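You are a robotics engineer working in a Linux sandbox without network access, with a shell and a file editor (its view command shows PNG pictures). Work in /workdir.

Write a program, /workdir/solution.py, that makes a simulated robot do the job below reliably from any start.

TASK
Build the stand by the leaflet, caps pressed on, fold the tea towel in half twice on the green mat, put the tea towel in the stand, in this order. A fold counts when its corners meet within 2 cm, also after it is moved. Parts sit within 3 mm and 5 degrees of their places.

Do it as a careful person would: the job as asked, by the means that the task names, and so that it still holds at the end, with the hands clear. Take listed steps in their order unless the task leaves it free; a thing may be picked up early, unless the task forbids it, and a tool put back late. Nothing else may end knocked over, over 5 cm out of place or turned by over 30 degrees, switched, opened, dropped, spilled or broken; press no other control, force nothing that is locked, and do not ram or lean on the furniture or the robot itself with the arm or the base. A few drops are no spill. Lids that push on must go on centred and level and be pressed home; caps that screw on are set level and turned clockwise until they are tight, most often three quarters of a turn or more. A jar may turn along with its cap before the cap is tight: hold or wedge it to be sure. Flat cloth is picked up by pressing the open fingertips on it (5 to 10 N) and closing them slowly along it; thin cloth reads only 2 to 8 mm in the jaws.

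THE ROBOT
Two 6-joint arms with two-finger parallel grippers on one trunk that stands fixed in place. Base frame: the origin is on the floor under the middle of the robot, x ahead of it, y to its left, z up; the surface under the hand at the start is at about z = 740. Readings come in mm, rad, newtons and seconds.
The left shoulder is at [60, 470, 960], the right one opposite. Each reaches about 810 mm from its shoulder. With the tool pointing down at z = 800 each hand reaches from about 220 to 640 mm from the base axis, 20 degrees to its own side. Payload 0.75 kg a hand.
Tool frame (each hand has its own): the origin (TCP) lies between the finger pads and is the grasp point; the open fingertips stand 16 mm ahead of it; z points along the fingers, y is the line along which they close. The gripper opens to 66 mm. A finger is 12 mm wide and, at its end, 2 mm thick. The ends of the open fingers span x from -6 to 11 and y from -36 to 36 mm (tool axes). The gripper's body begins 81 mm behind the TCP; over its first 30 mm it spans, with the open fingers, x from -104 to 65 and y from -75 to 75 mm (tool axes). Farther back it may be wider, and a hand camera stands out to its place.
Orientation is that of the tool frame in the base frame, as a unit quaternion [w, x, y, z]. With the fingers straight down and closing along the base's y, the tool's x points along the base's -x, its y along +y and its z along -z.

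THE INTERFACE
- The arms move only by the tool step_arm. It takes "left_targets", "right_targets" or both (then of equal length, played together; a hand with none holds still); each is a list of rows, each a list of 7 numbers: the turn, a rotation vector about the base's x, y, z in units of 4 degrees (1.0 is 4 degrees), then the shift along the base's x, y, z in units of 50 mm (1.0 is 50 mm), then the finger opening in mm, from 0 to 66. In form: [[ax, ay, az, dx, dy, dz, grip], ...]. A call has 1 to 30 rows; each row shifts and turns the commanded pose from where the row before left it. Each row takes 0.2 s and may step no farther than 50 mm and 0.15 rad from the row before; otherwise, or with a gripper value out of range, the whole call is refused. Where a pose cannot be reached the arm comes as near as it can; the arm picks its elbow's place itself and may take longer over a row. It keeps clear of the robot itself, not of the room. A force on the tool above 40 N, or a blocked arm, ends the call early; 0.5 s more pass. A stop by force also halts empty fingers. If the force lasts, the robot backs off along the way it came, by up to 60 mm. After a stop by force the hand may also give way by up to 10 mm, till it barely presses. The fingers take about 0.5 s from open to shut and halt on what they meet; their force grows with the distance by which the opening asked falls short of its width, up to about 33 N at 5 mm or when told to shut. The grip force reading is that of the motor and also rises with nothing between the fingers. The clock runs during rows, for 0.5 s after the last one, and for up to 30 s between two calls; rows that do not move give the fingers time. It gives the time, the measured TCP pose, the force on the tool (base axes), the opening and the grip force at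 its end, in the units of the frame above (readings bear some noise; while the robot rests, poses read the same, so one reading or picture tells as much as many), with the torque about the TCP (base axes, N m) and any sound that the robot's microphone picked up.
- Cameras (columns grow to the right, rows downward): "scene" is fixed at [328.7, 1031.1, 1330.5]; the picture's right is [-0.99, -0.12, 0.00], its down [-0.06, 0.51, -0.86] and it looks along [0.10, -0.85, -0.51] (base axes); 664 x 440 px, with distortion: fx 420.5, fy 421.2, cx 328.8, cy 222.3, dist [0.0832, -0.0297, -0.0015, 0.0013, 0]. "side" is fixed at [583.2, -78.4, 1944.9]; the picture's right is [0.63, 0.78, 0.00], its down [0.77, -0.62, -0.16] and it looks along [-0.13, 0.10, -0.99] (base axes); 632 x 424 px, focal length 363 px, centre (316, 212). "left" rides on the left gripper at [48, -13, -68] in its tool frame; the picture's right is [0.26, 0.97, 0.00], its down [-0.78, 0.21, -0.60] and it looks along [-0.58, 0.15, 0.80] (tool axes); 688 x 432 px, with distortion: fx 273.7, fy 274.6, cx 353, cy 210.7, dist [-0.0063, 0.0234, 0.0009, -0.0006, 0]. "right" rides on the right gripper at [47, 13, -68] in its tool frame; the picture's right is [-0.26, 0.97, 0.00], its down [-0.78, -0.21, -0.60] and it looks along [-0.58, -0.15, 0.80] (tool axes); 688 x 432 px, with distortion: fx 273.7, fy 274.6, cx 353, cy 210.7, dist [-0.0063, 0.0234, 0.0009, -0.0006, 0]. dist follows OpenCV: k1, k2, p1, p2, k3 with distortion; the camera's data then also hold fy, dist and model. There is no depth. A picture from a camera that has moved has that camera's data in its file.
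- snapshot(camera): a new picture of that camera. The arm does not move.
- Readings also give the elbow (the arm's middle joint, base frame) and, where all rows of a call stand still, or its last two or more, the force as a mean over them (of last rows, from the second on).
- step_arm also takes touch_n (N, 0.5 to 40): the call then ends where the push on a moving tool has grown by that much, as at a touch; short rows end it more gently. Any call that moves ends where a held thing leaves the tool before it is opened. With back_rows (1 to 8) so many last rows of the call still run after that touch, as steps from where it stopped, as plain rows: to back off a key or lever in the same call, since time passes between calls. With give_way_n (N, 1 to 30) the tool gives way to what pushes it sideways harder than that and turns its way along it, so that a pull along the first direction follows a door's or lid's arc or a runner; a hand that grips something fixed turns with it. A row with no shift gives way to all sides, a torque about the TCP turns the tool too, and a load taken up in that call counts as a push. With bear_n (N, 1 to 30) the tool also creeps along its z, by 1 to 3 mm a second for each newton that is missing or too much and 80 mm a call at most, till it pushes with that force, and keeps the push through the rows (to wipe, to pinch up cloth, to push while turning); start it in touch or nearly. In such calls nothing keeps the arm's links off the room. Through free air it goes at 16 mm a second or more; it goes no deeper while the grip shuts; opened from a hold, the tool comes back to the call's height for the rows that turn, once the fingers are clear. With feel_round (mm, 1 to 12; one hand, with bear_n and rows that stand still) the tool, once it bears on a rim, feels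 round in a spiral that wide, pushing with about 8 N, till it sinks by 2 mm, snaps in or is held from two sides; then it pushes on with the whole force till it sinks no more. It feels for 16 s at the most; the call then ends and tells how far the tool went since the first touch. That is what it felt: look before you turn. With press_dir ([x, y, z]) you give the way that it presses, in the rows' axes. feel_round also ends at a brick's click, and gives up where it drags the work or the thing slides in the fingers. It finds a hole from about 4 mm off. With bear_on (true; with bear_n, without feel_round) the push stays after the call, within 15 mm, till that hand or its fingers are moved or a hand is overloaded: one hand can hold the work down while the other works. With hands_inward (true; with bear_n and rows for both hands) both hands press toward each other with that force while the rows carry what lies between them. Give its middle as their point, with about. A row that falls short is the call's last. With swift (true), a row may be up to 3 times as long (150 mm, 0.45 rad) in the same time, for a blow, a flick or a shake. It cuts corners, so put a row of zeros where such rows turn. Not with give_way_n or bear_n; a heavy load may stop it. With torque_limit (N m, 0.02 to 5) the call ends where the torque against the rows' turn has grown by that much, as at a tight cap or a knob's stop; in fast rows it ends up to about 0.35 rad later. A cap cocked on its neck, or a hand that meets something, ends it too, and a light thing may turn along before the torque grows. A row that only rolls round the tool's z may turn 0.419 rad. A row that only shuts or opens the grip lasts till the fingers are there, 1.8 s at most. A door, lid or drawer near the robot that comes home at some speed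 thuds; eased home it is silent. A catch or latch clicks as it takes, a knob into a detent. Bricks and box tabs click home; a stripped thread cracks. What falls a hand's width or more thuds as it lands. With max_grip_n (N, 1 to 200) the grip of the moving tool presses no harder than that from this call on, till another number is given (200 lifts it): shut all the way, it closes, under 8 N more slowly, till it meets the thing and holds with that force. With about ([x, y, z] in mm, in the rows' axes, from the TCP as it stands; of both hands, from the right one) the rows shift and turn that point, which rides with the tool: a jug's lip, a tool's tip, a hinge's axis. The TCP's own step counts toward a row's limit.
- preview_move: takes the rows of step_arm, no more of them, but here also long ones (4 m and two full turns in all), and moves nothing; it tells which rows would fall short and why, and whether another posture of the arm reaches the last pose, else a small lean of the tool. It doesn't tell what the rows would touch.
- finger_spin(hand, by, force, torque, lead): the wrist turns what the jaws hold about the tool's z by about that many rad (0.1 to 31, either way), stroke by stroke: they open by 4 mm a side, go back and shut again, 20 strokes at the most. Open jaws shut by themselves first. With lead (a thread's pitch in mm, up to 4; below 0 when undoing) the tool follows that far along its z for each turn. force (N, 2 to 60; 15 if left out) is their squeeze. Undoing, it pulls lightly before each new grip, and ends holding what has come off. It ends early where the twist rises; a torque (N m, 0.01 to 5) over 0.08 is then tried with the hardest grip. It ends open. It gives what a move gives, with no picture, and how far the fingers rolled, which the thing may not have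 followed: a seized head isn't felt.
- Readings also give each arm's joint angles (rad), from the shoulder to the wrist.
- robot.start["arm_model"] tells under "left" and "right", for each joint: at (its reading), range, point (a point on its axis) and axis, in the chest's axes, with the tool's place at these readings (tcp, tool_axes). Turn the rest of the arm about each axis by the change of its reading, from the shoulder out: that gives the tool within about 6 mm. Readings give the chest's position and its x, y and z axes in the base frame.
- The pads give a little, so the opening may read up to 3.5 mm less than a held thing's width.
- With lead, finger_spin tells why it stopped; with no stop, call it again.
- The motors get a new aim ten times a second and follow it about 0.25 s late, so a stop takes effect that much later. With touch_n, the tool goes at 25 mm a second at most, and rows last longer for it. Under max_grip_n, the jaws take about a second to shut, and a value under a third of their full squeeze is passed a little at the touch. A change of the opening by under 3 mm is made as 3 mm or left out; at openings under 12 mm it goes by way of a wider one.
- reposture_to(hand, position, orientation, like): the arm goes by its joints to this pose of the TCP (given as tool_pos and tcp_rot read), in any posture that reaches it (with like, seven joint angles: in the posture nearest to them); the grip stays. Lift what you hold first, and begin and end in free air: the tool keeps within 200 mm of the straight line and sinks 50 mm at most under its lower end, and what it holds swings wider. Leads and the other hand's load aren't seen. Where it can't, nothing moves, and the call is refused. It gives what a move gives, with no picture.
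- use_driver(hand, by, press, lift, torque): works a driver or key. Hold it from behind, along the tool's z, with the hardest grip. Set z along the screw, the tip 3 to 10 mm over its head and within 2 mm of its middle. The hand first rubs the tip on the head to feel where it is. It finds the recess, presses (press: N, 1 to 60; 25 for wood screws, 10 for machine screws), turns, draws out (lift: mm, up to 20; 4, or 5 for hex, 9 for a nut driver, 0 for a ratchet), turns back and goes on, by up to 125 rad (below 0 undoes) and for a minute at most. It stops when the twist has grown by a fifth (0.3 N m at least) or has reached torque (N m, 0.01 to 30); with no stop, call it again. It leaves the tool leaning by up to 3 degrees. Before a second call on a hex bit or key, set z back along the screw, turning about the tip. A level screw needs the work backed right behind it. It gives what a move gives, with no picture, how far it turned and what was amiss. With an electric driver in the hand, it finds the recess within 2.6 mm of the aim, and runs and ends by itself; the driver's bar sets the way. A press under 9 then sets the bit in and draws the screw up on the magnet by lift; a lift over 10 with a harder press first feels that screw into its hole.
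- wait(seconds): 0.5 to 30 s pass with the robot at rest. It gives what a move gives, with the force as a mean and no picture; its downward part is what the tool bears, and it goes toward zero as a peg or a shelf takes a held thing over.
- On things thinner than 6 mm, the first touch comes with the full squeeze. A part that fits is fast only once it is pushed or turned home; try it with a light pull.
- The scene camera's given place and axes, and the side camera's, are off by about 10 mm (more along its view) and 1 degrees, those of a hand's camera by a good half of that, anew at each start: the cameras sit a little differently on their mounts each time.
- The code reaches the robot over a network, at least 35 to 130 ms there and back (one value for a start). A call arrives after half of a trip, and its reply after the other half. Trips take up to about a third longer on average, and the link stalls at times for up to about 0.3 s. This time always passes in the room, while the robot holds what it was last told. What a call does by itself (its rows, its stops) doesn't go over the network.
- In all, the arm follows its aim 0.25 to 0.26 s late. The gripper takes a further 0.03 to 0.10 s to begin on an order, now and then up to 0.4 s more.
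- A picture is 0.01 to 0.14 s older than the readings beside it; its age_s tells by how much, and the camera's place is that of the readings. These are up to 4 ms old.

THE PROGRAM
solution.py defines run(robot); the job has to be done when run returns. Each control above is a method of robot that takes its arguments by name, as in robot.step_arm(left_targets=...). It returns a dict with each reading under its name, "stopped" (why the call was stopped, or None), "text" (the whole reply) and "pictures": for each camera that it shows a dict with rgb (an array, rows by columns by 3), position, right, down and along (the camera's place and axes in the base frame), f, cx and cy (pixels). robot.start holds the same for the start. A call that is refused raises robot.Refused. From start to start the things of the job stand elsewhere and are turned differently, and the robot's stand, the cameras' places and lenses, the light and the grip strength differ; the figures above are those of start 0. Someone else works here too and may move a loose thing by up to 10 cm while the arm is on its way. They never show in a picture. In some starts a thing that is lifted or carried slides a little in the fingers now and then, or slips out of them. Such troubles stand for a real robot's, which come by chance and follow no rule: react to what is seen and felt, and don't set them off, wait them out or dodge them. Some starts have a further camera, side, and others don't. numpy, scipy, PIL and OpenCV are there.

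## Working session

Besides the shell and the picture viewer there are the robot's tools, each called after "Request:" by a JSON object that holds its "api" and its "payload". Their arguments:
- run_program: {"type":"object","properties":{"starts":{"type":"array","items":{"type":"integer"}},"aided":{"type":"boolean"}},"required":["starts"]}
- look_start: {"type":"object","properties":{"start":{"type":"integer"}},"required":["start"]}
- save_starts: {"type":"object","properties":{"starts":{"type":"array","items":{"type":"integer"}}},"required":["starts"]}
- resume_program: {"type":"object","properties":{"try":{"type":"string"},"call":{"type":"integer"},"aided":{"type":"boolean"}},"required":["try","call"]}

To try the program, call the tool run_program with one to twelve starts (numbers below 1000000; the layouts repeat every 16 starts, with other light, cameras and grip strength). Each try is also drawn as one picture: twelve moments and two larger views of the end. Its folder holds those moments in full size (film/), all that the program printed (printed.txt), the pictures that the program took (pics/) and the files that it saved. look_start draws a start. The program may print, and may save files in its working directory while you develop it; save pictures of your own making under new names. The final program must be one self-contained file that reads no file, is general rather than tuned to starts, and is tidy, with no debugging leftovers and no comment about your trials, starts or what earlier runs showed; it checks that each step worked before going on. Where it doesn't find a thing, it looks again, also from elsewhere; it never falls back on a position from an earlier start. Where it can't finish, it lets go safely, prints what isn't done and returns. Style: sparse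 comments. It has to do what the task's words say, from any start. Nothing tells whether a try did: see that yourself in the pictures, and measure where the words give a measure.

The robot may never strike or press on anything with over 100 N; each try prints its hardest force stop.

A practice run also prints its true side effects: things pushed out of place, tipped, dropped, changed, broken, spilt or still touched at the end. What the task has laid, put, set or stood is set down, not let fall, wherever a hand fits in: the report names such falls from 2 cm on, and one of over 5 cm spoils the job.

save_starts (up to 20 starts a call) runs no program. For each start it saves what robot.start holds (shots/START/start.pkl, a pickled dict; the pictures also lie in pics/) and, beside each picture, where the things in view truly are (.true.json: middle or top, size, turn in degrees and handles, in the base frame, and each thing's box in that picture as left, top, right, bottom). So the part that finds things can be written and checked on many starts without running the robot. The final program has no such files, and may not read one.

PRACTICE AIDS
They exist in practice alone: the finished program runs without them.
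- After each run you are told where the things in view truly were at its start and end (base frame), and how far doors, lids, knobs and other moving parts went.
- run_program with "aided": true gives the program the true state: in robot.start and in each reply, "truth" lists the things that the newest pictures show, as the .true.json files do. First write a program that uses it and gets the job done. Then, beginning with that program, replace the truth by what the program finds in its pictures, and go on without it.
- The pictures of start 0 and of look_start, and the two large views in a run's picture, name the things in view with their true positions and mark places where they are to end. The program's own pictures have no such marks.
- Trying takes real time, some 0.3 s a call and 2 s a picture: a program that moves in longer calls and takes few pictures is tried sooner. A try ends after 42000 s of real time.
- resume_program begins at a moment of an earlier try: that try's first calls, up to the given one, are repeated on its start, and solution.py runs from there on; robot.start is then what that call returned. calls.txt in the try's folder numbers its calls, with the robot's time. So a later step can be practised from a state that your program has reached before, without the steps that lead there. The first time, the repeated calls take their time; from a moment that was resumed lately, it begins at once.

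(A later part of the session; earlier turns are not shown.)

```bash
cd /workdir && cat dev/e18.py; echo ------; cat dev/e23.py; echo -----; cat dev/lib.py
```

```text
def measure_bar(rig, arm, bar, guess):
    centre = apply(guess, [0, 0, SLAT_HEIGHT])
    shot = rig.look(arm, centre, handy(arm, centre, bearing(guess[:, 1])), 190, tag='bar')
    if bar is BOARD:
        pose = search(bar.shape, guess, [shot], np.array([8, 8, 0, 0, 0, 3]))
    else:
        found = [p for k, p in find_slats([shot], centre[:2] - 200, centre[:2] + 200) if k is bar]
        pose = min(found, key=lambda p: norm(p[:2, 3] - centre[:2]))
        if pose[:3, 0] @ guess[:3, 0] < 0: pose = pose @ frame(axes=rz(np.pi))
        ends = apply(pose, bar.holes); eye = shot.camera[:3, 3]
        holes = [h[1] for h in find_holes([shot], Chart(centre[:2] - 200, centre[:2] + 200, 1.0), ends[0, 2])]
        ends = np.array([min(holes, key=lambda h: norm(h - e)) for e in ends])
        if abs(norm(ends[1] - ends[0]) / bar.span - 1) < 0.1:
            ends = eye + (ends - eye) * bar.span / norm(ends[1] - ends[0])
            pose = frame(ends.mean(0) - SLAT_HEIGHT * UP, rz(bearing(ends[1] - ends[0])))
    pose, support = fit(bar.shape, pose, [shot], np.array([2, 2, 2, 0.1, 0.5, 1]))
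    say('BAR', bar.name, pose[:3, 3], deg(bearing(pose[:, 0])), support)
    return pose

def grip_pose(arm, bar, pose):
    tips = apply(pose, [0, 0, 31 if bar is BOARD else 2.0])
    return leaned(arm, tool_pose(tips + TIP * UP, handy(arm, tips, bearing(pose[:, 0]))), tips, margin=0.03)

def measure_stand(rig, stand, screens):
    R = rig.right; ahead = bearing(stand[:, 0])
    shots = [rig.look(R, apply(stand, [-100, 60, 0]), ahead - 0.2, 270, 12, 16, 'stand'), rig.look(R, apply(stand, [100, -60, 0]), ahead + 1.5, 270, 12, 18, 'stand')]
    shape = stand_shape(screens)
    pose = search(shape, stand, shots, np.array([5, 5, 0, 0, 0, 1.5]))
    pose, support = fit(shape, pose, shots, np.array([3, 3, 1, 0.1, 0.1, 1]))
    d = inverse(stand) @ pose
    say('STAND', pose[:3, 3], deg(bearing(pose[:, 0])), support, 'moved', d[:3, 3], deg(turn_of(d)))
    return pose

def far_hole(shot, bar, held):
    """Where the hole that the camera sees lies, in the held bar's frame."""
    pose = shot.tool @ held
    hole = min(bar.holes, key=lambda h: apply(held, h)[0])
    x, y = np.meshgrid(np.arange(-60, 60.1, 0.5), np.arange(-4, 4.1, 0.5), indexing='ij')
    green = lookup(shot.smooth[..., 1], shot.project(apply(pose, hole + np.stack([x, y, 0 * x], -1)))).mean(1)
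    g = cv2.GaussianBlur(green[:, None], (1, 0), 0, sigmaY=4)[:, 0]
    depth = g[15:-15] / (np.minimum(green[:-30], green[30:]) + 1)
    return x[15 + depth.argmin(), 0] * np.sign(hole[0]), float(depth.min())

def insert(rig, bar, held, stand, spot, radius, off=(0, 0, 0)):
    R = rig.right
    place = stand @ spot
    if (place @ inverse(held))[:3, 0] @ toward(handy(R, place[:3, 3], bearing(place[:, 0]))) > 0: place = place @ frame(axes=rz(np.pi))
    tops = [WOOD_TOP if x > 0 else RED_TOP for x in apply(spot, bar.holes)[:, 0]]
    aim = nudge(place, np.array([off[0], off[1], 0, 0, 0, off[2]]))
    def at(h, dx=0, dy=0): return raised(aim @ frame([dx, dy, 0]), h - spot[2, 3]) @ inverse(held)
    rig.travel(R, at(max(tops) + 22), at(max(tops) + 6), height=at(max(tops) + 22)[2, 3]); rig.settle(R, within=0.8)
    def err():
        d = inverse(place) @ R.pose @ held
        return np.r_[d[:2, 3], d[2, 3] + spot[2, 3], deg(turn_of(d))]
    shot = rig.shoot(R, 'hover'); say('  hover', err(), far_hole(shot, bar, held))
    hs = np.arange(max(tops) + 2, min(tops) - 7, -0.35)
    path = [at(h, radius * np.cos(k * 0.6), radius * np.sin(k * 0.6)) for k, h in enumerate(hs)]
    f0 = R.force
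    stop = rig.follow({R: path + [at(hs[-1] - 1)]}, speed=max(3.5, radius * 5))
    shot = rig.shoot(R, 'engaged'); fh = far_hole(shot, bar, held); e = err()
    ok = abs(fh[0]) < 4 and e[2] < hs[-1] + 2
    say('  ENGAGED' if ok else '  BLOCKED', radius, off, e, hs[-1] - 1, fh, R.force - f0, stop)
    return ok, at

def take(rig, arm, bar, guess):
    pose = measure_bar(rig, arm, bar, guess)
    w = rig.grasp(arm, grip_pose(arm, bar, pose), 22 if bar is BOARD else 32)
    held = inverse(arm.pose) @ pose
    if arm is rig.right:
        shot = rig.shoot(arm, 'ref')
        h0 = held.copy(); held[1, 3] = 0
        held = frame(held[:3, 3], rz(-wrap(bearing(held[:, 0]), np.pi)) @ held[:3, :3])
        p, support = fit(bar.shape, shot.tool @ held, [shot], np.array([0.3, 1, 0.3, 0.3, 0.3, 0.5]))
        held = inverse(shot.tool) @ p
        say('HELD', w, h0[:3, 3], held[:3, 3], deg(wrap(bearing(held[:, 0]), np.pi)), deg(held[2, :2]), support, far_hole(shot, bar, held))
    return held

def put(rig, arm, held, pose, height=None):
    T = pose @ inverse(held)
    rig.travel(arm, raised(T, 12), height=height or T[2, 3] + 50); rig.move(arm, raised(T, -1), speed=30); rig.let_go(arm)

def run(robot):
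    try:
        rig = Hands(robot); centre = np.array([430, 0, CLOTH]); S = []; L, R = rig.arms
        for arm in rig.arms: rig.resync(arm, rest_pose(arm))
        for arm in rig.arms:
            for pose in calibration_poses(arm, centre):
                rig.move(arm, pose); S.append(rig.shoot(arm, 'cal'))
            rig.rest(arm)
        calibrate(rig.arms, S, centre)
        S = [rig.look(L, np.array([x, y, TRAY]), 0, 370, 10, t, 'survey') for x, y, t in ((300, 420, 5), (410, 330, 5), (520, 430, 5), (640, 350, 12), (750, 400, 25))]
        slats = find_slats(S, (220, 60), (880, 760)); say(len(slats), len(find_caps(S, (220, 60), (880, 760))))
        S = [rig.look(R, np.array([x, y, BASE]), 0, 370, 10, t, 'survey') for x, y, t in ((330, -430, 5), (500, -380, 5))]
        stand, support = find_stand(S, (180, -760), (800, -100))
        stand = measure_stand(rig, stand, ())
        held = take(rig, R, BOARD, stand @ frame(axes=rz(np.pi / 2)))
        put(rig, R, held, frame(at_height(apply(stand, [0, -190, 0]), TABLE), stand[:3, :3]), height=BASE + 130)
        rig.rest(R)
        rng = np.random.default_rng(1); screens = []
        for bar, spot in ((LONG, frame([0, -100, 0])), (LONG, frame([0, 100, 0])), (SHORT, frame([130, 0, 11], rz(np.pi / 2))), (SHORT, frame([-130, 0, 11], rz(np.pi / 2)))):
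            k = min((k for k in range(len(slats)) if slats[k][0] is bar), key=lambda k: slats[k][1][0, 3])
            held = take(rig, L, bar, slats.pop(k)[1])
            swap = frame([350, 0, CLOTH], rz(0 if held[0, 0] < 0 else np.pi))
            put(rig, L, held, swap); rig.rest(L)
            held = take(rig, R, bar, swap)
            for n, (radius, off) in enumerate([(0, (0, 0, 0)), (1.5, (0, 0, 0)), (1.5, (2, 0, 0)), (1.5, (0, 2, 0))] + [(1.5, (0, 0, 0))] * 3):
                ok, at = insert(rig, bar, held, stand, spot, radius, off)
                if ok and n >= 3: break
                rig.move(R, at(85), speed=60)
                if not ok:
                    swap = frame([350, 0, CLOTH], rz(0 if held[0, 0] < 0 else np.pi))
                    put(rig, R, held, swap, height=R.goal[2, 3]); stand = measure_stand(rig, stand, screens); held = take(rig, R, bar, swap)
            rig.move(R, at(spot[2, 3] + 8), speed=60); rig.move(R, at(spot[2, 3] - 1), speed=30); say('  down', (R.pose - R.goal)[:3, 3], R.force)
            rig.let_go(R)
            c = apply(spot, bar.block); screens.append([c.min(0), c.max(0)])
            stand = measure_stand(rig, stand, screens)
    except Exception:
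        say(traceback.format_exc())
------
PADS = np.array([1.0, 0.0, 11.0])

def pivoted(held, angle):
    return frame(PADS, ry(angle)) @ shifted(held, -PADS)

def tilt_in_hand(shot, bar, held):
    far = -np.sign(held[0, 0])
    lanes = np.array([-1.5, 0, 1.5])
    def spots(xs, z): return np.array([[far * x, y, z] for x in xs for y in lanes])
    if bar is BOARD: dark, light = spots(np.arange(73, 80), 53), spots(np.arange(81, 88), 53)
    else: dark, light = spots(bar.span / 2 + np.arange(-4, 4.1), 11), spots(bar.span / 2 + np.array([-9, -8, -7, -6, 6, 7, 8, 9]), 11)
    angles = rad(np.arange(-9, 9, 0.04))
    poses = [shot.tool @ pivoted(held, a) for a in angles]
    inner, outer = (lookup(shot.smooth[..., 1], shot.project(np.array([apply(p, s) for p in poses]))) for s in (dark, light))
    half = outer.shape[1] // 2
    depth = (inner.mean(1) + 5) / ((outer.mean(1) if bar is BOARD else np.minimum(outer[:, :half].mean(1), outer[:, half:].mean(1))) + 5)
    return angles[depth.argmin()], depth.min()

def measure_stand(rig, stand, screens, bar=None, held=None):
    R = rig.right; ahead = bearing(stand[:, 0])
    shots = [rig.look(R, apply(stand, [-100, 60, 0]), ahead - 0.2, 270, 12, 16, 'stand'), rig.look(R, apply(stand, [100, -60, 0]), ahead + 1.5, 270, 12, 18, 'stand')]
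    if bar: shots = [s.without(bar.shape.blocks, s.tool @ held) for s in shots]
    shape = stand_shape(screens)
    pose = search(shape, stand, shots, np.array([5, 5, 0, 0, 0, 1.5]))
    pose, support = fit(shape, pose, shots, np.array([3, 3, 1, 0.1, 0.1, 1]))
    d = inverse(stand) @ pose
    say('STAND', pose[:3, 3], deg(bearing(pose[:, 0])), support, 'moved', d[:3, 3], deg(turn_of(d)))
    return pose

def logged_shots(rig, run):
    out = []
    with open(f'/workdir/runs/{run}/log.pkl', 'rb') as f:
        while True:
            try: e = pickle.load(f)
            except Exception: break
            if e[0] == 'shot':
                arm = getattr(rig, e[3]); o = arm.opening; arm.opening = e[7]
                s = Shot(e[4], arm); arm.opening = o; s.tag, s.n = e[2], e[1]; out.append(s)
    return out

def peck(rig, bar, held, stand, spot, off, zero):
    R = rig.right
    place = stand @ spot
    if (place @ inverse(held))[:3, 0] @ toward(handy(R, place[:3, 3], bearing(place[:, 0]))) > 0:
        spot = spot @ frame(axes=rz(np.pi)); place = stand @ spot
    ends = apply(spot, bar.holes)
    tops = np.array([WOOD_TOP if x > 0 else RED_TOP for x in ends[:, 0]])
    entry = place @ frame([0, 0, tops.mean() - spot[2, 3]], ry(-(tops[1] - tops[0]) / bar.span))
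    aim = nudge(entry, np.array([off[0], off[1], 0, 0, 0, deg(off[2] / 130)])) @ inverse(held)
    def err(): return apply(inverse(entry) @ R.pose @ held, bar.holes * [1, 1, 0]) - bar.holes * [1, 1, 0]
    rig.travel(R, raised(aim, 20), height=aim[2, 3] + 20)
    bias = rig.home_in(R, raised(aim, 4.5))
    say('  hover', err().ravel())
    top, q0, track = R.pose, R.read.copy(), []
    for k in range(1, 7):
        q = R.reading_for(raised(top, -2.5 * k))
        rig.send({R: [(R.aim + q + bias) / 2, q + bias]}); track.append(err())
        if track[-1][:, 2].mean() < -4.0: break
    shot = rig.shoot(R, 'engaged'); tilt, depth = tilt_in_hand(shot, bar, held); tilt -= zero
    cross = min(track, key=lambda e: abs(e[:, 2].mean() + 1))
    ok = abs(deg(tilt)) < 0.5 and track[-1][:, 2].mean() < -3.5
    say('  ENGAGED' if ok else '  BLOCKED', off, 'cross', cross.ravel(), 'end', track[-1].ravel(), 'k', k, 'tilt', deg(tilt), depth)
    keep('peck', ok, cross, track, deg(tilt), held[0, 0])
    R.goal = R.pose
    rig.move(R, raised(top, 16), speed=60)
    shot = rig.shoot(R, 'lifted'); t2 = tilt_in_hand(shot, bar, held)[0] - zero
    say('   lifted', deg(t2))
    return pivoted(held, t2)

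def run(robot):
    try:
        rig = resumed(robot, 0, '024_start0'); rig.__class__ = Hands; L, R = rig.arms
        R.grip = 0; S = logged_shots(rig, '024_start0')
        for arm in rig.arms: balance(arm, [s for s in S if s.tag == 'cal'], np.array([430, 0, CLOTH]))
        bar = LONG
        pre = [s for s in S if s.n == 87][0]; ref = [s for s in S if s.n == 94][0]
        pose = [p for k, p in find_slats([pre], (150, -200), (550, 200)) if k is bar][0]; pose[2, 3] = CLOTH
        pose, support = fit(bar.shape, search(bar.shape, pose, [pre], np.array([3, 3, 0, 0, 0, 1])), [pre], np.array([2, 2, 2, 0.1, 0.5, 1])); say(pose[:3, 3], support)
        held = inverse(ref.tool) @ pose; held[1, 3] = 0
        held = frame(held[:3, 3], rz(-wrap(bearing(held[:, 0]), np.pi)) @ held[:3, :3])
        p, support = fit(bar.shape, ref.tool @ held, [ref], np.array([0.01, 1, 0.1, 0.1, 0.1, 0.5]))
        held = inverse(ref.tool) @ p; zero = tilt_in_hand(ref, bar, held)[0]
        say('held', held[:3, 3], support, deg(zero))
        stand, support = find_stand([s for s in S if s.tag == 'survey' and s.arm is R], (180, -760), (800, -100))
        rig.resync(R, raised(R.pose, 60))
        rng = np.random.default_rng(run_number())
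        for n in range(16):
            if n % 2 == 0: stand = measure_stand(rig, stand, (), bar, held)
            off = np.zeros(3) if n % 8 < 2 else rng.normal(0, [0.7, 0.7, 0.3])
            held = peck(rig, bar, held, stand, frame([0, -100 if n < 8 else 100, 0]), off, zero)
            if abs(held[2, 0]) > 0.2: break
    except Exception:
        say(traceback.format_exc())
-----
import sys,glob,types,pickle,numpy as np,cv2
sol=types.ModuleType('sol'); sys.modules['sol']=sol
exec(compile(''.join(open(f).read() for f in sorted(glob.glob('/workdir/src/*.py'))),'/workdir/dev/_all.py','exec'),sol.__dict__)
open('/workdir/dev/_all.py','w').write(''.join(open(f).read() for f in sorted(glob.glob('/workdir/src/*.py'))))
from sol import *
np.set_printoptions(precision=2,suppress=True,linewidth=200)
def start(s): return pickle.load(open(f'/workdir/shots/{s%16}/start.pkl','rb'))
def rundir(r): return glob.glob(f'/workdir/runs/{r}')[0] if '/' not in r else r
def records(r,kind=None):
    out=[]
    with open(rundir(r)+'/log.pkl','rb') as f:
        while True:
            try: e=pickle.load(f)
            except Exception: break
            if kind is None or e[0]==kind: out.append(e)
    return out
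_S0=None
_T={}
def tints(r):
    if r not in _T:
        S=shots(r,'cal',False); _T[r]={}
        for h in ('left','right'):
            Q=[s for s in S if s.arm.name==h]
            if Q:
                for s in Q: s.arm=Q[0].arm
                balance(Q[0].arm,Q,np.array([430,0,741.])); _T[r][h]=Q[0].arm.tint
    return _T[r]
PAL=np.array([[0,0,0],[70,70,70],[255,0,0],[0,200,220],[0,130,0],[220,160,60],[255,255,255]],np.uint8)
def shots(r,tag=None,tint=True):
    global _S0
    _S0=_S0 or start(0); out=[]
    E=records(r,'shot'); last={e[3]:e[5] for e in E}
    for _,n,t,h,pic,err,mount,op,truth in E:
        if not err.any(): err=last[h]
        if tag is not None and not t.startswith(tag): continue
        a=Arm(h,_S0); a.errors=err; a.mount=mount; a.opening=op
        a.tint=tints(r).get(h,a.tint) if tint else a.tint
        s=Shot(pic,a); s.tag=t; s.n=n; s.truth=truth; out.append(s)
    return out
def grid(ims,fn='/workdir/view/a.png',cols=2,scale=1,labels=None):
    ims=[np.ascontiguousarray(i if i.ndim==3 else np.dstack([i]*3)) for i in ims]
    if scale!=1: ims=[cv2.resize(i,None,fx=scale,fy=scale,interpolation=cv2.INTER_AREA if scale<1 else cv2.INTER_CUBIC) for i in ims]
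    H=max(i.shape[0] for i in ims);W=max(i.shape[1] for i in ims)
    out=np.zeros((H*((len(ims)+cols-1)//cols),W*min(cols,len(ims)),3),np.uint8)
    for k,i in enumerate(ims):
        y,x=k//cols*H,k%cols*W; out[y:y+i.shape[0],x:x+i.shape[1]]=i
        if labels: cv2.putText(out,str(labels[k]),(x+3,y+14),0,0.5,(255,255,0),1)
    cv2.imwrite(fn,out[:,:,::-1])
def dots(im,uv,c=(0,255,0),r=1):
    for u in np.reshape(uv,(-1,2)):
        if np.abs(u).max()<3000: cv2.circle(im,(int(round(u[0]*16)),int(round(u[1]*16))),int(r*16),c,-1,cv2.LINE_AA,4)
def truth_things(s):
    import json
    seen={}
    for f in glob.glob(f'/workdir/shots/{s%16}/pics/*.true.json'):
        for t in json.load(open(f))['things']: seen[(t['name'],tuple(t.get('centre',t.get('top'))))]=t
    return list(seen.values())
def overlay(s,things):
    im=s.rgb.copy()
    for t in things:
        if 'centre' not in t or 'yaw' not in t: continue
        T=frame(t['centre'],rz(rad(t['yaw'])))
        if 'slat' in t['name'] and 'board' not in t['name']:
            L=t['size'][0]/2; dots(im,s.project(apply(T,[[a*L,b*9,5.5] for a in(-1,1) for b in (-1,1)]+[[L-10,0,5.5],[10-L,0,5.5]])),(255,0,255))
        if t['name']=='stand':
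            dots(im,s.project(apply(T,[[a*113,b*143,-27.5] for a in(-1,1) for b in (-1,1)]+[[a*100,b*130,z] for a in(-1,1) for b in (-1,1) for z in (-27.5,39.5)])),(0,0,255))
        if t['name']=='dowel cap': dots(im,s.project(apply(T,[[0,0,9.5]])),(0,255,0))
    return im
def peeks(r,cam='scene',box=None): 
    E=[e for e in records(r,'peek') if e[2]==cam]
    return [e[3] if box is None else e[3][box[1]:box[3],box[0]:box[2]] for e in E],[e[1] for e in E]
def draw_fit(im,shape,pose,s):
    c,m,p=edge_profiles(shape,pose,s,4)
    if not len(c): return im
    o,w=edge_offsets(c,0.8); good=(np.abs(o)<1)&(w>0.4); k=im.shape[1]/s.rgb.shape[1]
    uv=(s.project(apply(pose,p))+0.5)*k-0.5
    dots(im,uv[good],(0,255,0),0.8); dots(im,uv[~good],(255,0,255),0.8); return im
def xyy(p): return np.r_[p[:3,3],deg(bearing(p[:3,0]))]
```

```bash
cd /workdir && cat dev/cloth0.py; echo ------; cat dev/e15.py; echo -----; cat dev/e16.py
```

```text
def tip_pose(point, heading, pitch):
    pose = tool_pose(point, heading, pitch)
    return shifted(pose, -pose[:3, :3] @ [8 * np.tanh(pitch * 8), 0, TIP])

def least_pitch(arm, point, heading, margin=0.12):
    for pitch in rad(np.arange(0, 46, 2.5)):
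        if arm.margin(tip_pose(point, heading, pitch)) > margin: break
    return pitch

def pinch(rig, arm, spot, heading, inward, w, z=CLOTH, depth=5, share=1.0):
    """spot: where the pinch ends; the outer finger starts w from it, against inward."""
    start = at_height(spot - inward * (w / 2 - 1) * share, z)
    spot = at_height(spot, z)
    pitch = max(least_pitch(arm, start, heading), least_pitch(arm, spot, heading))
    arm.grip = w
    rig.move(arm, tip_pose(start + 70 * UP, heading, pitch), tip_pose(start + 9 * UP, heading, pitch))
    rig.settle(arm, within=2)
    rig.move(arm, tip_pose(start - depth * UP, heading, pitch), speed=30)
    f0 = arm.force
    rig.move_together({arm: [tip_pose(spot - depth * UP, heading, pitch)]}, speed=12, pressing=True, grips={arm: 0})
    rig.send({arm: [arm.aim] * 2})
    say('PINCH', arm.name, 'pitch', deg(pitch), 'opening', arm.opening, f0, arm.force, (arm.pose - arm.goal)[:3, 3], deg(turn_of(arm.pose @ inverse(arm.goal))))
    return pitch


def lean_pose(arm, point, heading, pitch=0.0, margin=0.15):
    pose = tip_pose(point, heading, pitch)
    axis = toward(arm.natural_heading(point) - np.pi / 2)
    for a in rad(np.arange(0, 50, 2.5)):
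        out = frame(point, spin(axis * a)) @ shifted(pose, -np.asarray(point))
        if arm.margin(out) > margin: break
    return out

def fold1(rig, xe=510, cy=-10):
    w, iu, iv, depth = 48, 16, 10, 6
    g, pit = {}, {}
    for arm, ci in ((rig.left, 3), (rig.right, 2)):
        c = peek(rig, 'start', ('scene',))
        u = unit(at_height(c[ci] - c[3 - ci], 0)); v = np.cross(UP, u); inward = -arm.side * v
        g[arm] = at_height(c[ci] - iu * u + (iv + w) * inward, CLOTH)
        pit[arm] = pinch(rig, arm, g[arm], bearing(u), inward, w, depth=depth)
        rig.move(arm, tip_pose(g[arm] + 12 * UP, bearing(u), pit[arm]), speed=60)
    span = norm(g[rig.left] - g[rig.right])
    L = 280 - iu
    def both(*pts):
        return {a: [tip_pose([x, cy + a.side * span / 2, CLOTH + h], 0, rad(p)) for x, h, p in pts] for a in rig.arms}
    rig.move_together({a: [shifted(a.goal, [-40, 0, 120])] + both((xe + 30, L, 35))[a] for a in rig.arms}, speed=120)
    for k in range(8):
        span += 8
        rig.move_together(both((xe + 30, L, 35)))
        got = rig.left.pose[1, 3] - rig.right.pose[1, 3]
        if span - got > 4: break
    span = got; say('span', span)
    rig.move_together(both((xe, L - 70, 30), (xe - 100, 145, 20), (xe - 180, 140, 10)), speed=80); peek(rig, 'half', ('scene',))
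    rig.move_together(both((xe - 130, 90, 12), (xe - 90, 50, 12)), speed=80)
    def at(out, h, back=0): return {a: [tip_pose(mid - back * u + a.side * v * (span / 2 + out) + h * UP, bearing(u), pit[a])] for a in rig.arms}
    for h, back in ((30, 20), (10, 3)):
        c = peek(rig, 'near', ('scene',))
        for a in rig.arms: rig.shoot(a, 'near')
        u = np.cross(unit(at_height(c[0] - c[1], 0)), UP); v = np.cross(UP, u); mid = at_height((c[0] + c[1]) / 2 - (iu - 6) * u, CLOTH)
        rig.move_together(at(0, h, back), speed=60)
    rig.move_together(at(0, -2), speed=30)
    rig.move_together(at(27, -2), speed=20, grips={a: w for a in rig.arms}, pressing=True)
    rig.move_together({a: [shifted(raised(a.pose, 15), 0), raised(a.goal, 130)] for a in rig.arms}, speed=80)
    for a in rig.arms: rig.shoot(a, 'fold1')
    rig.move_together({a: [rest_pose(a)] for a in rig.arms})
    c = peek(rig, 'fold1', ('scene',)); say('GAPS', c[3] - c[0], c[2] - c[1])
    return c


def scoop(rig, arm, edge, heading, inward, w, outside, step, depth, pitch=0):
    """edge: a point on the stack's edge."""
    spot = at_height(edge + inward * (w - outside), CLOTH + step - 1)
    def pose(opening, dz):
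        tilt = spin(np.cross(inward, UP) * np.arctan2(step, w))
        T = tip_pose(spot + dz * UP, heading, pitch)
        T = frame(spot + dz * UP, tilt) @ shifted(T, -(spot + dz * UP))
        return shifted(T, -(tilt @ inward) * opening / 2)
    arm.grip = w
    rig.move(arm, pose(w, 70), pose(w, 9)); rig.settle(arm, within=2)
    rig.move(arm, pose(w, -depth), speed=30); f0 = arm.force
    rig.shoot(arm, 'scoop')
    rig.follow({arm: [pose(0, -depth)]}, speed=12, pressing=True, grips={arm: 0})
    rig.send({arm: [arm.aim] * 2})
    rig.shoot(arm, 'scoop')
    say('SCOOP', arm.opening, f0, arm.force, (arm.pose - arm.goal)[:3, 3])
    return at_height(apply(arm.pose, [0, 0, TIP]), CLOTH)

------

def top_view(rig, arm, p, tag):
    rig.move(arm, lean_pose(arm, at_height(p, 900) + [-60, 0, 0], 0, rad(-10))); rig.shoot(arm, tag)

def run(robot):
    import os
    V = int(os.getcwd().split('start')[-1]) // 16
    try:
        rig = Rig(robot); load_cal(rig, '006_start0')
        for arm in rig.arms: rig.resync(arm, rest_pose(arm))
        c = fold1(rig, 530, 30)
        arm = rig.left
        rig.move(rig.right, tool_pose([260, -520, 1000], 0))
        w, outside, step, depth, across, hr, lean = [(48, 6, 2, 8, 66, 22, 0), (60, 6, 2, 7, 66, 22, 0), (48, 6, 2, 8, 80, 22, 0), (54, 6, 2, 7, 66, 35, 40)][V]
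        a, b = at_height((c[0] + c[3]) / 2, CLOTH), at_height((c[1] + c[2]) / 2, CLOTH)
        v = unit(b - a); u = np.cross(UP, v)
        g = scoop(rig, arm, a - across * u - 5 * u, bearing(u), v, w, outside, step, depth)
        end = b - across * u - v * (w - outside - 12)
        def path(*pts):
            out = []
            for t, h, r in pts:
                p = g + (end - g) * t + h * UP
                T = tip_pose(p, bearing(u), 0); T = frame(p, spin(u * rad(r * lean))) @ shifted(T, -p)
                axis = toward(arm.natural_heading(p) - np.pi / 2)
                for k in range(30):
                    if arm.margin(T) > 0.12: break
                    T = frame(p, spin(axis * rad(2))) @ shifted(T, -p)
                out.append(T)
            return out
        rig.move(arm, *path((0.02, 25, 0.2), (0.25, 115, 1), (0.5, 165, 1)), speed=80); peek(rig, 'up', ('scene',)); say(arm.opening)
        rig.move(arm, *path((0.75, 115, 1), (0.9, 60, 1)), speed=80); peek(rig, 'near', ('scene',)); rig.shoot(arm, 'scoop')
        rig.move(arm, *path((1, hr, 1)), speed=60); peek(rig, 'over', ('scene',)); rig.shoot(arm, 'scoop')
        rig.send({arm: [arm.aim] * 4}, grips={arm: 30}); rig.shoot(arm, 'scoop')
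        rig.move(arm, raised(arm.goal, 60), speed=60)
        top_view(rig, arm, b + [-70, 90, 0], 'top')
        rig.move(arm, rest_pose(arm))
        c = peek(rig, 'fold2', ('scene',))
    except Exception:
        say(traceback.format_exc())
-----
def run(robot):
    V = run_number() % 3
    try:
        rig = resumed(robot, 0, '006_start0')
        arm = rig.right
        rig.resync(rig.left, rest_pose(rig.left)); rig.resync(arm, tool_pose([260, -520, 1000], 0))
        rig.move(rig.left, tool_pose([150, 700, 1000], 1.0))
        c = peek(rig, 'fold2', ('scene',))
        X, Y = np.eye(3)[:2]
        edge, inward, heading, w, L, pitch = [([331, -42, 741], X, np.pi / 2, 58, 140, 0), ([398, 58, 741], -Y, 0.1, 58, 200, rad(15)), ([400, -143, 741], Y, 0, 66, 200, 0)][V]
        say('V', V)
        g = scoop(rig, arm, np.array(edge, float), heading, inward, w, 6, 4, 7, pitch)
        hem = w - 12; L -= hem
        def P(p, h, hd=heading): return lean_pose(arm, at_height(p, CLOTH + h), hd)
        rig.move(arm, P(g, 20), P(g + inward * L * 0.4, L * 0.7), P(g + inward * L * 0.6, L + 50), speed=80); say(arm.opening); peek(rig, 'up', ('scene',)); rig.shoot(arm, 'scoop')
        turn = [-np.pi / 2, 0, 0][V]; hd = heading + turn; d = rz(turn) @ inward
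        centre = np.array([430, -60, 0.]); far = centre + d * (L + hem) / 2
        rig.move(arm, P(far + 15 * d, L + 50, hd), speed=80); rig.send({arm: [arm.aim] * 4}); peek(rig, 'hang', ('scene',))
        rig.move(arm, P(far, L + 10, hd), P(far - d * L * 0.5, L * 0.6, hd), P(far - d * L * 0.85, L * 0.25, hd), P(far - d * L, 10, hd), speed=60); peek(rig, 'laid', ('scene',))
        rig.follow({arm: [P(far - d * (L + w / 2), 10, hd)]}, speed=25, grips={arm: w}); rig.shoot(arm, 'scoop')
        rig.move(arm, raised(arm.goal, 60), speed=60)
        rig.move(arm, lean_pose(arm, at_height(centre, 930) + [-20, 0, 0], 0, rad(10))); rig.shoot(arm, 'scoop')
        rig.move(arm, rest_pose(arm))
        c = peek(rig, 'end', ('scene',))
    except Exception:
        say(traceback.format_exc())
```

View /workdir/start0/pics/000_scene.png

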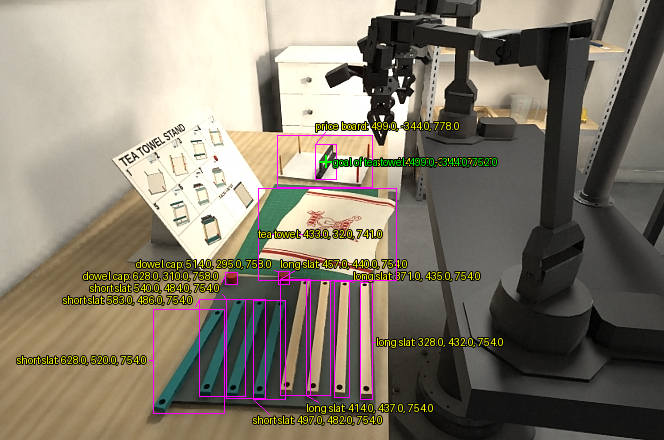

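```bash
cd /workdir/dev && cat > t9.py <<'E'
from lib import *
sh=np.array([60,470.])
for s in range(16):
    T=truth_things(s)
    sl=[t for t in T if 'slat' in t['name'] and 'centre' in t]
    sl.sort(key=lambda t:-norm(np.array(t['centre'][:2])-sh))
    caps=[t for t in T if t['name']=='dowel cap']
    print(s,len(sl),[(t['name'][0],*np.round(t['centre']).astype(int).tolist(),round(t['yaw']),int(norm(np.array(t['centre'][:2])-sh))) for t in sl[:2]],'| z',sorted(round(t['centre'][2]) for t in sl),'| caps',[(*np.round(t['centre']).astype(int).tolist(),int(norm(np.array(t['centre'][:2])-sh))) for t in caps])
print({t['name'] for t in T})
E
python3 t9.py
```

```text
0 8 [('s', 628, 520, 754, 86, 570), ('s', 583, 486, 754, -87, 523)] | z [754, 754, 754, 754, 754, 754, 754, 754] | caps [(514, 295, 758, 486), (628, 310, 758, 590)]
1 8 [('s', 746, 321, 745, 77, 701), ('s', 638, 433, 745, -80, 579)] | z [745, 745, 755, 755, 755, 755, 755, 755] | caps [(470, 206, 759, 487), (596, 245, 759, 581)]
2 9 [('s', 716, 313, 745, 92, 674), ('s', 628, 419, 754, -96, 570)] | z [744, 745, 754, 754, 754, 754, 754, 754, 754] | caps [(547, 194, 758, 559), (609, 207, 758, 608)]
3 9 [('s', 621, 513, 751, -103, 562), ('s', 542, 485, 754, -90, 482)] | z [744, 751, 754, 754, 754, 754, 754, 754, 754] | caps [(459, 288, 758, 438), (674, 352, 749, 625)]
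4 9 [('s', 580, 518, 754, -87, 522), ('s', 537, 516, 754, -87, 479)] | z [744, 754, 754, 754, 754, 754, 754, 754, 754] | caps [(518, 356, 758, 471), (741, 383, 749, 686)]
5 9 [('s', 723, 323, 751, 159, 679), ('s', 594, 358, 754, -89, 545)] | z [744, 751, 754, 754, 754, 754, 754, 754, 754] | caps [(534, 192, 758, 549), (708, 175, 749, 711)]
6 8 [('s', 674, 524, 745, 80, 616), ('s', 552, 500, 754, -89, 492)] | z [745, 754, 754, 754, 754, 754, 754, 754] | caps [(503, 283, 751, 480), (606, 349, 758, 559)]
7 9 [('s', 745, 324, 745, -96, 700), ('s', 539, 351, 754, -89, 493)] | z [744, 745, 754, 754, 754, 754, 754, 754, 754] | caps [(508, 181, 758, 533), (688, 157, 749, 701)]
8 9 [('l', 731, 380, 745, 57, 677), ('s', 585, 435, 754, -90, 526)] | z [744, 745, 754, 754, 754, 754, 754, 754, 754] | caps [(480, 270, 758, 465), (523, 274, 758, 502)]
9 9 [('s', 754, 363, 745, 103, 702), ('s', 639, 419, 754, -93, 581)] | z [744, 745, 754, 754, 754, 754, 754, 754, 754] | caps [(548, 357, 758, 500), (642, 241, 758, 625)]
10 9 [('s', 728, 476, 745, -80, 668), ('s', 630, 238, 753, -7, 615)] | z [744, 745, 753, 754, 754, 754, 754, 754, 754] | caps [(480, 270, 758, 465), (655, 333, 749, 610)]
11 9 [('s', 639, 470, 751, -72, 579), ('s', 552, 517, 754, -80, 494)] | z [744, 751, 754, 754, 754, 754, 754, 754, 754] | caps [(578, 361, 758, 529), (614, 301, 749, 579)]
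12 9 [('s', 680, 393, 751, -69, 624), ('s', 597, 418, 754, -82, 539)] | z [744, 745, 751, 754, 754, 754, 754, 754, 754] | caps [(575, 238, 758, 564), (651, 239, 758, 634)]
13 9 [('s', 746, 437, 745, 68, 686), ('s', 582, 502, 754, -93, 522)] | z [744, 745, 754, 754, 754, 754, 754, 754, 754] | caps [(452, 323, 758, 418), (568, 324, 758, 528)]
14 9 [('s', 603, 493, 754, -91, 543), ('s', 564, 448, 754, -90, 504)] | z [744, 754, 754, 754, 754, 754, 754, 754, 755] | caps [(503, 300, 758, 474), (581, 303, 758, 547)]
15 8 [('s', 642, 490, 754, -88, 582), ('s', 604, 345, 754, -86, 558)] | z [754, 754, 754, 754, 754, 754, 754, 754] | caps [(540, 296, 758, 510), (734, 379, 749, 680)]
{'dowel cap', 'tea towel', 'short slat', 'price board', 'long slat', 'green mat', 'stand'}
```

```bash
cd /workdir
python3 - <<'E'
import re
p='/workdir/src/f_hand.py'; s=open(p).read()
s+='''
    def sink(self, arm, poses, bias, step):
        """Goes through poses in short rows, with the offset of the aim that home_in has found."""
        rows = []
        for a, b in zip([arm.goal] + poses, poses):
            count = int(norm((b - a)[:3, 3]) / step) + 1
            rows += [arm.reading_for(blend(a, b, (k + 1) / count)) + bias for k in range(count)]
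        arm.goal = poses[-1]
        return self.send({arm: rows + rows[-1:]})

    def drag(self, arm, spot, heading, by):
        """Presses both open fingertips on a spot and pulls it along."""
        pitch = least_pitch(arm, spot, heading)
        self.travel(arm, tip_pose(spot + 40 * UP, heading, pitch), tip_pose(spot + 12 * UP, heading, pitch), opening=OPEN)
        self.settle(arm, within=2)
        self.move(arm, tip_pose(spot - 3 * UP, heading, pitch), speed=30)
        self.move_together({arm: [tip_pose(spot + by - 3 * UP, heading, pitch)]}, speed=40, pressing=True)
        self.move(arm, raised(arm.goal, 40), speed=100)
'''
s=s.replace('''def handy(arm''','''def tip_pose(point, heading, pitch=0.0):
    """The tool with the lowest corner of its fingertips at point."""
    pose = tool_pose(point, heading, pitch)
    return shifted(pose, -pose[:3, :3] @ [8 * np.tanh(pitch * 8), 0, TIP])


def least_pitch(arm, point, heading, margin=0.12):
    for pitch in rad(np.arange(0, 41, 2.5)):
        if arm.margin(tip_pose(point, heading, pitch)) > margin:
            break
    return pitch


def handy(arm''')
open(p,'w').write(s)
p='/workdir/src/e_find.py'; s=open(p).read()
s=s.replace('''def find_stand(''','''def squared(held):
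    """The pose in the hand that the pads give a bar: midway between them and parallel to them."""
    along, across = unit(held[:3, 0] * [1, 0, 1]), np.sign(held[1, 1]) * np.array([0, 1, 0])
    return frame(held[:3, 3] * [1, 0, 1], np.c_[along, across, np.cross(along, across)])


def pivoted(held, angle):
    pads = np.array([1.0, 0.0, 11.0])
    return frame(pads, ry(angle)) @ shifted(held, -pads)


def pivot_in_hand(shot, bar, held):
    """How far a held bar has turned between the pads, going by its far hole or the end of its sign."""
    def spots(places, z):
        return np.array([[-np.sign(held[0, 0]) * x, y, z] for x in places for y in (-1.5, 0, 1.5)])

    if bar is BOARD:
        dark, lights = spots(range(73, 80), SIGN_TOP), [spots(range(81, 88), SIGN_TOP)]
    else:
        dark = spots(bar.span / 2 + np.arange(-4, 5), SLAT_HEIGHT)
        lights = [spots(bar.span / 2 + side * np.arange(6, 10), SLAT_HEIGHT) for side in (-1, 1)]
    angles = rad(np.arange(-10, 10, 0.04))
    poses = [shot.tool @ pivoted(held, angle) for angle in angles]
    shades = [lookup(shot.smooth[..., 1], shot.project([apply(pose, part) for pose in poses])).mean(1) + 5
              for part in [dark] + lights]
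    say('      pivot', float(deg(angles[(shades[0] / np.min(shades[1:], axis=0)).argmin()])), float((shades[0] / np.min(shades[1:], axis=0)).min()))  #dev
    return angles[(shades[0] / np.min(shades[1:], axis=0)).argmin()]


def find_stand(''')
s=s.replace("CAP, CAP_HEIGHT = 12.0, 19.0","CAP, CAP_HEIGHT, SIGN_TOP = 12.0, 19.0, 53.0").replace("[80, 3.8, 53]","[80, 3.8, SIGN_TOP]")
open(p,'w').write(s)
E
cat > src/g_build.py <<'E'


# ---------------------------------------------------------------- building the stand

MIDDLE = np.array([430.0, 0.0, CLOTH])
SWAP = np.array([350.0, 0.0, CLOTH])
ACROSS = rz(np.pi / 2)
LEAFLET = [(LONG, frame([0, -DOWEL_Y, 0])), (LONG, frame([0, DOWEL_Y, 0])),
           (SHORT, frame([DOWEL_X, 0, 11], ACROSS)), (SHORT, frame([-DOWEL_X, 0, 11], ACROSS)),
           (LONG, frame([0, -DOWEL_Y, 22])), (LONG, frame([0, DOWEL_Y, 22])),
           (SHORT, frame([DOWEL_X, 0, 33], ACROSS)), (SHORT, frame([-DOWEL_X, 0, 33], ACROSS)),
           (BOARD, frame([DOWEL_X, 0, 44], ACROSS))]
LEFT_VIEWS = ((300, 420, 5), (410, 330, 5), (520, 430, 5), (640, 350, 12), (750, 400, 25))
RIGHT_VIEWS = ((330, -430, 5), (500, -380, 5))
LEFT_SIDE, RIGHT_SIDE = ((200, 60), (900, 780)), ((180, -780), (820, -100))
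PECKS = ((0, 0), (0, 0), (2, 0), (-2, 0), (1, 1.7), (-1, -1.7), (1, -1.7), (-1, 1.7))


def spine(bar, pose):
    return apply(pose, np.linspace(*bar.holes, 40)[2:-2])


class Builder(Hands):
    """Puts the stand together. The left hand passes the parts to the right one by laying them on the towel."""

    def __init__(self, robot):
        super().__init__(robot)
        self.stand, self.board, self.slats, self.built = None, None, [], []

    def prepare(self):
        shots = []
        for arm in self.arms:
            self.resync(arm, tool_pose(arm.shoulder + [260, 0, 40], 0))
        for arm in self.arms:
            for pose in calibration_poses(arm, MIDDLE):
                self.move(arm, pose)
                shots.append(self.shoot(arm, 'cal'))
            self.rest(arm)
        if calibrate(self.arms, shots, MIDDLE) > 1:
            raise Trouble('the hand cameras could not be calibrated')

    def survey(self, arm, views):
        return [self.look(arm, np.array([x, y, TRAY]), 0, 370, 10, tilt, 'survey') for x, y, tilt in views]

    def survey_slats(self):
        self.slats = [(bar, pose) for bar, pose, _ in find_slats(self.survey(self.left, LEFT_VIEWS), *LEFT_SIDE)]
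        say('SLATS', *[(bar.name[0], pose[:3, 3].round()) for bar, pose in self.slats])  #dev

    def survey_stand(self):
        shots = self.survey(self.right, RIGHT_VIEWS)
        self.stand, reds = find_stand(shots, *RIGHT_SIDE)
        if reds < 0.3:
            raise Trouble('the base of the stand was not found')
        return shots

    def stand_shape(self):
        corners = [apply(spot, block) for bar, spot in self.built for block in bar.shape.blocks]
        return stand_shape([(pair.min(0), pair.max(0)) for pair in corners])

    def measure_stand(self, bar=None, held=None):
        """Brings the stand's pose up to date from two close views."""
        for _ in range(2):
            ahead = bearing(self.stand[:, 0])
            shots = [self.look(self.right, apply(self.stand, spot), ahead + turn, 270, 12, tilt, 'stand')
                     for spot, turn, tilt in (([-100, 60, 0], -0.2, 16), ([100, -60, 0], 1.5, 18))]
            if bar:
                shots = [shot.without(bar.shape.corners, shot.tool @ held) for shot in shots]
            shape = self.stand_shape()
            pose = search(shape, self.stand, shots, np.array([6, 6, 0, 0, 0, 2]))
            pose, support = fit(shape, pose, shots, np.array([3, 3, 1, 0.1, 0.1, 1]))
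            say('STAND', pose[:3, 3], float(deg(bearing(pose[:, 0]))), support, 'moved', (inverse(self.stand) @ pose)[:3, 3], deg(turn_of(inverse(self.stand) @ pose)))  #dev
            keep('stand', self.calls, pose, len(self.built))  #dev
            if support > 0.6:
                self.stand = pose
                return shots
            self.survey_stand()
        raise Trouble('the stand was not found')

    def measure(self, arm, bar, guess):
        """The pose of the bar that lies nearest to guess, and the closest picture of it."""
        for _ in range(3):
            centre, shots = apply(guess, [0, 0, SLAT_HEIGHT]), []
            for distance, tilt in ((190, 9), (250, 20)):
                shots.append(self.look(arm, centre, handy(arm, centre, bearing(guess[:, 1])), distance, tilt=tilt, tag='bar'))
                if bar is BOARD:
                    found = [find_board(shots[-1], guess)]
                else:
                    found = [slat[1:] for slat in find_slats(shots, centre[:2] - 220, centre[:2] + 220) if slat[0] is bar]
                pose, merit = min(found or [(guess, 0)], key=lambda option: norm(option[0][:2, 3] - centre[:2]))
                say('BAR', bar.name, pose[:3, 3], float(deg(bearing(pose[:, 0]))), float(merit), len(found))  #dev
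                if merit > (0.55 if bar is BOARD else 0.85):
                    break
            if merit < 0.45:
                break
            if norm(pose[:2, 3] - centre[:2]) < 20:
                return pose, shots[0]
            guess = pose
        raise Trouble(f'a {bar.name} is not where it was')

    def take(self, arm, bar, pose):
        """Grips a bar in its middle; returns its pose in the hand."""
        tips = apply(pose, [0, 0, SIGN_TOP - 22 if bar is BOARD else 2])
        grip = tool_pose(tips + TIP * UP, handy(arm, tips, bearing(pose[:, 0])))
        grip = leaned(arm, grip, tips, margin=0.03)
        grip = raised(grip, 12 * abs(grip[2, 1]) + 6 * abs(grip[2, 0]))
        width = self.grasp(arm, grip, 22 if bar is BOARD else 32)
        say('TAKE', arm.name, bar.name, width, (inverse(arm.pose) @ pose)[:3, 3], deg(np.arcsin(grip[2, :2])))  #dev
        if abs(width - (7 if bar is BOARD else 17)) > 2.5:
            self.let_go(arm)
            raise Trouble(f'the {arm.name} hand missed a {bar.name}')
        return squared(inverse(arm.pose) @ pose)

    def put(self, arm, held, pose, height, *by_way_of):
        """Sets the held thing down at pose, carrying it at the given height."""
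        tool = pose @ inverse(held)
        self.travel(arm, *by_way_of, raised(tool, height - pose[2, 3]), raised(tool, 12), height=height + (tool - pose)[2, 3])
        self.move(arm, raised(tool, -1), speed=30)
        self.let_go(arm)

    def lay_on_swap(self, arm, bar, held, height):
        pose = frame(SWAP, rz(0 if held[0, 0] < 0 else np.pi))
        level = height + held[2, 3]
        self.put(arm, held, pose, height, frame([410, 0.8 * arm.goal[1, 3], level], arm.goal[:3, :3]))
        return pose

    def park_board(self, shots):
        """Moves the price board from the base to a bare spot of the table."""
        arm = self.right
        pose, _ = self.measure(arm, BOARD, self.stand @ frame(axes=ACROSS))
        footprint = [[x, y, 0] for x in range(-120, 121, 10) for y in (-20, 0, 20)]
        spots = [raised(self.stand @ frame([x, y, 0]), TABLE - BASE) for x, y in ((0, -190), (40, -190), (80, -190), (0, -170))]
        spot = max(spots, key=lambda spot: min(share_of(WOOD, apply(spot, footprint), shots), 0.95))
        held = self.take(arm, BOARD, pose)
        self.board = spot if held[0, 0] < 0 else spot @ HALF_TURN
        self.put(arm, held, self.board, BASE + WOOD_TOP + 22)

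    def bring_near(self, bar, pose, shot):
        """Drags a slat that lies beyond a good grip toward the robot, as far as the table is bare."""
        arm = self.left
        centre = apply(pose, [0, 0, SLAT_HEIGHT])
        heading = arm.natural_heading(centre)
        heading += wrap(bearing(pose[:, 1]) - heading, np.pi)
        ahead = toward(heading)
        lanes = [spine(bar, shifted(pose, -step * ahead - SLAT_HEIGHT * UP)) for step in range(25, 125, 5)]
        bare = np.cumprod([share_of(WOOD, lane, [shot]) > 0.9 for lane in lanes]).sum()
        say('DRAG', centre, 10 + 5 * bare)  #dev
        self.drag(arm, centre + 2 * ahead, heading, -max(10 + 5 * bare, 25) * ahead)
        return shifted(pose, -max(10 + 5 * bare, 25) * ahead)

    def pass_slat(self, bar):
        """The left hand lays the nearest slat of a kind where the right one reaches it."""
        arm = self.left
        if not any(kind is bar for kind, _ in self.slats):
            self.survey_slats()
        options = [k for k, (kind, _) in enumerate(self.slats) if kind is bar]
        if not options:
            raise Trouble(f'no {bar.name} was found')
        nearest = min(options, key=lambda k: norm(self.slats[k][1][:2, 3] - arm.shoulder[:2]))
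        pose, shot = self.measure(arm, bar, self.slats.pop(nearest)[1])
        for _ in range(2):
            grip = leaned(arm, tool_pose(pose[:3, 3] + TIP * UP, bearing(pose[:, 0])), pose[:3, 3], margin=0.03)
            if abs(grip[2, 1]) < np.sin(rad(13)):
                break
            pose, shot = self.measure(arm, bar, self.bring_near(bar, pose, shot))
        held = self.take(arm, bar, pose)
        covered = np.isin(shot.colour_at(spine(bar, pose)), (PALE, RED))
        end = 1 if pose[1, 0] < 0 else -1
        if covered[::-end][:3].all():
            say('COVERED', covered.astype(int))  #dev
            self.move(arm, raised(arm.goal, 4), shifted(raised(arm.goal, 4), -end * (40 + 7 * covered.sum()) * pose[:3, 0]), speed=80)
        pose = self.lay_on_swap(arm, bar, held, TABLE + 48)
        self.rest(arm)
        return pose

    def take_to_mount(self, bar, guess):
        """The right hand takes a bar; returns its exact pose in the hand and the pivot that the camera reads for it."""
        arm = self.right
        pose, _ = self.measure(arm, bar, guess)
        if pose[:3, 0] @ guess[:3, 0] < 0:
            pose = pose @ HALF_TURN
        held = self.take(arm, bar, pose)
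        shot = self.shoot(arm, 'ref')
        pose, support = fit(bar.shape, shot.tool @ held, [shot], np.array([0.01, 1, 0.1, 0.1, 0.1, 0.5]))
        held = inverse(shot.tool) @ pose
        say('HELD', held[:3, 3], float(deg(wrap(bearing(held[:, 0]), np.pi))), deg(held[2, :2]), support)  #dev
        return held, pivot_in_hand(shot, bar, held)

    def mount(self, bar, spot, held, zero, pecks):
        """Threads the held bar on its two dowels and lowers it to its place; False if it is still in the hand."""
        arm = self.right
        tool = self.stand @ spot @ inverse(held)
        if bar is not BOARD and tool[:3, 0] @ toward(handy(arm, tool[:3, 3], heading_of(tool))) > 0:
            spot = spot @ HALF_TURN
        ends = bar.holes * [1, 1, 0]
        tops = np.where(apply(spot, ends)[:, 0] > 0, WOOD_TOP, RED_TOP)
        entry = frame([0, 0, tops.mean() - spot[2, 3]], ry((tops[0] - tops[1]) / bar.span))
        first = held

        def in_hand(tag):
            shot = self.shoot(arm, tag)
            now = pivoted(first, pivot_in_hand(shot, bar, first) - zero)
            return shot, now, apply(inverse(self.stand) @ shot.tool @ now, ends)[:, 2]

        for attempt, (x, y) in enumerate(pecks):
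            if attempt:
                self.measure_stand(bar, held)
            place = self.stand @ frame([x, y, 0]) @ spot
            aim = place @ entry @ inverse(held)
            self.travel(arm, raised(aim, 20), height=BASE + WOOD_TOP + 20 + held[2, 3])
            shot, now, _ = in_hand('hover')
            seen, support = fit(self.stand_shape(), self.stand, [shot.without(bar.shape.corners, shot.tool @ held)], np.array([1, 1, 1, 0.1, 0.1, 0.3]))
            say('   hover', support, (inverse(self.stand) @ seen)[:3, 3], deg(turn_of(now @ inverse(held))))  #dev
            if norm(turn_of(now @ inverse(held))) > rad(0.3):
                return False
            bias = self.home_in(arm, raised(aim, 6), within=0.45)
            aim = raised(arm.goal, -6)
            say('   at', (apply(inverse(self.stand @ spot @ entry) @ arm.pose @ held, ends) - ends).ravel())  #dev
            stopped = self.sink(arm, [raised(aim, -8)], bias, 1.5)
            _, held, heights = in_hand('engaged')
            say('PECK', bar.name, (x, y), heights - tops, (apply(inverse(self.stand @ spot @ entry) @ arm.pose @ held, ends) - ends).ravel())  #dev
            if not stopped and (heights < tops - 2.5).all():
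                seat = aim @ first @ inverse(entry) if attempt == 0 else aim @ before @ inverse(entry)
                seat = frame(at_height(seat[:3, 3], place[2, 3]), rz(bearing(seat[:, 0]))) @ inverse(held)
                self.sink(arm, [raised(seat, min(tops.mean() - spot[2, 3] - 16, 25)), raised(seat, -2.5)], bias, 3.0)
                _, held, heights = in_hand('seated')
                say('SEAT', heights - spot[2, 3], arm.force)  #dev
                if (heights < spot[2, 3] + 3.5).all():
                    self.let_go(arm)
                    return True
            self.move(arm, raised(arm.goal, BASE + WOOD_TOP + 25 + held[2, 3] - arm.goal[2, 3]), speed=60)
            _, held, _ = in_hand('lifted')
            before = held
            if norm(turn_of(held @ inverse(first))) > rad(6):
                break
        return False

    def add(self, bar, spot):
        guess = self.board if bar is BOARD else self.pass_slat(bar)
        for pecks in (PECKS[:4], PECKS[4:], PECKS[:4]):
            held, zero = self.take_to_mount(bar, guess)
            if self.mount(bar, spot, held, zero, pecks):
                self.built.append((bar, spot))
                shots = self.measure_stand()
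                say('BUILT', len(self.built), float(share_of(bar.colour, spine(bar, self.stand @ spot), shots)))  #dev
                return
            if bar is BOARD:
                self.put(self.right, held, guess, BASE + WOOD_TOP + 22)
            else:
                guess = self.lay_on_swap(self.right, bar, held, BASE + WOOD_TOP + 22)
            self.measure_stand()
        raise Trouble(f'a {bar.name} does not go on its dowels')
E
cat > dev/e24.py <<'E'
def run(robot):
    try:
        job = Builder(robot)
        job.prepare()
        job.survey_slats()
        shots = job.survey_stand()
        job.measure_stand()
        job.park_board(shots)
        job.measure_stand()
        for bar, spot in LEAFLET:
            job.add(bar, spot)
    except Exception:
        say(traceback.format_exc())
E
python3 dev/build.py dev/devtools.py dev/e24.py && python3 -c "
import ast;ast.parse(open('/workdir/solution.py').read())" && python3 -m pyflakes solution.py 2>&1 | head
```

```text
python3.13: No module named pyflakes
```

```bash
cd /workdir && python3 - <<'E'
p='/workdir/src/g_build.py'; s=open(p).read()
s=s.replace("12 * abs(grip[2, 1]) + 6 * abs(grip[2, 0])","6 * np.abs(grip[2, :2]).sum()")
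s=s.replace("""            aim = raised(arm.goal, -6)
""","""            reached = raised(arm.goal, -6) @ held @ inverse(entry)
""")
s=s.replace("self.sink(arm, [raised(aim, -8)], bias, 1.5)","self.sink(arm, [raised(arm.goal, -14)], bias, 1.5)")
s=s.replace("""                seat = aim @ first @ inverse(entry) if attempt == 0 else aim @ before @ inverse(entry)
                seat = frame(at_height(seat[:3, 3], place[2, 3]), rz(bearing(seat[:, 0]))) @ inverse(held)
""","""                seat = frame(at_height(reached[:3, 3], place[2, 3]), rz(bearing(reached[:, 0]))) @ inverse(held)
""")
s=s.replace("            before = held\n","")
s=s.replace("raised(seat, min(tops.mean() - spot[2, 3] - 16, 25))","raised(seat, max(tops.mean() - spot[2, 3] - 22, 2))")
open(p,'w').write(s)
E
python3 dev/build.py dev/devtools.py dev/e24.py
```

```text
(no output)
```

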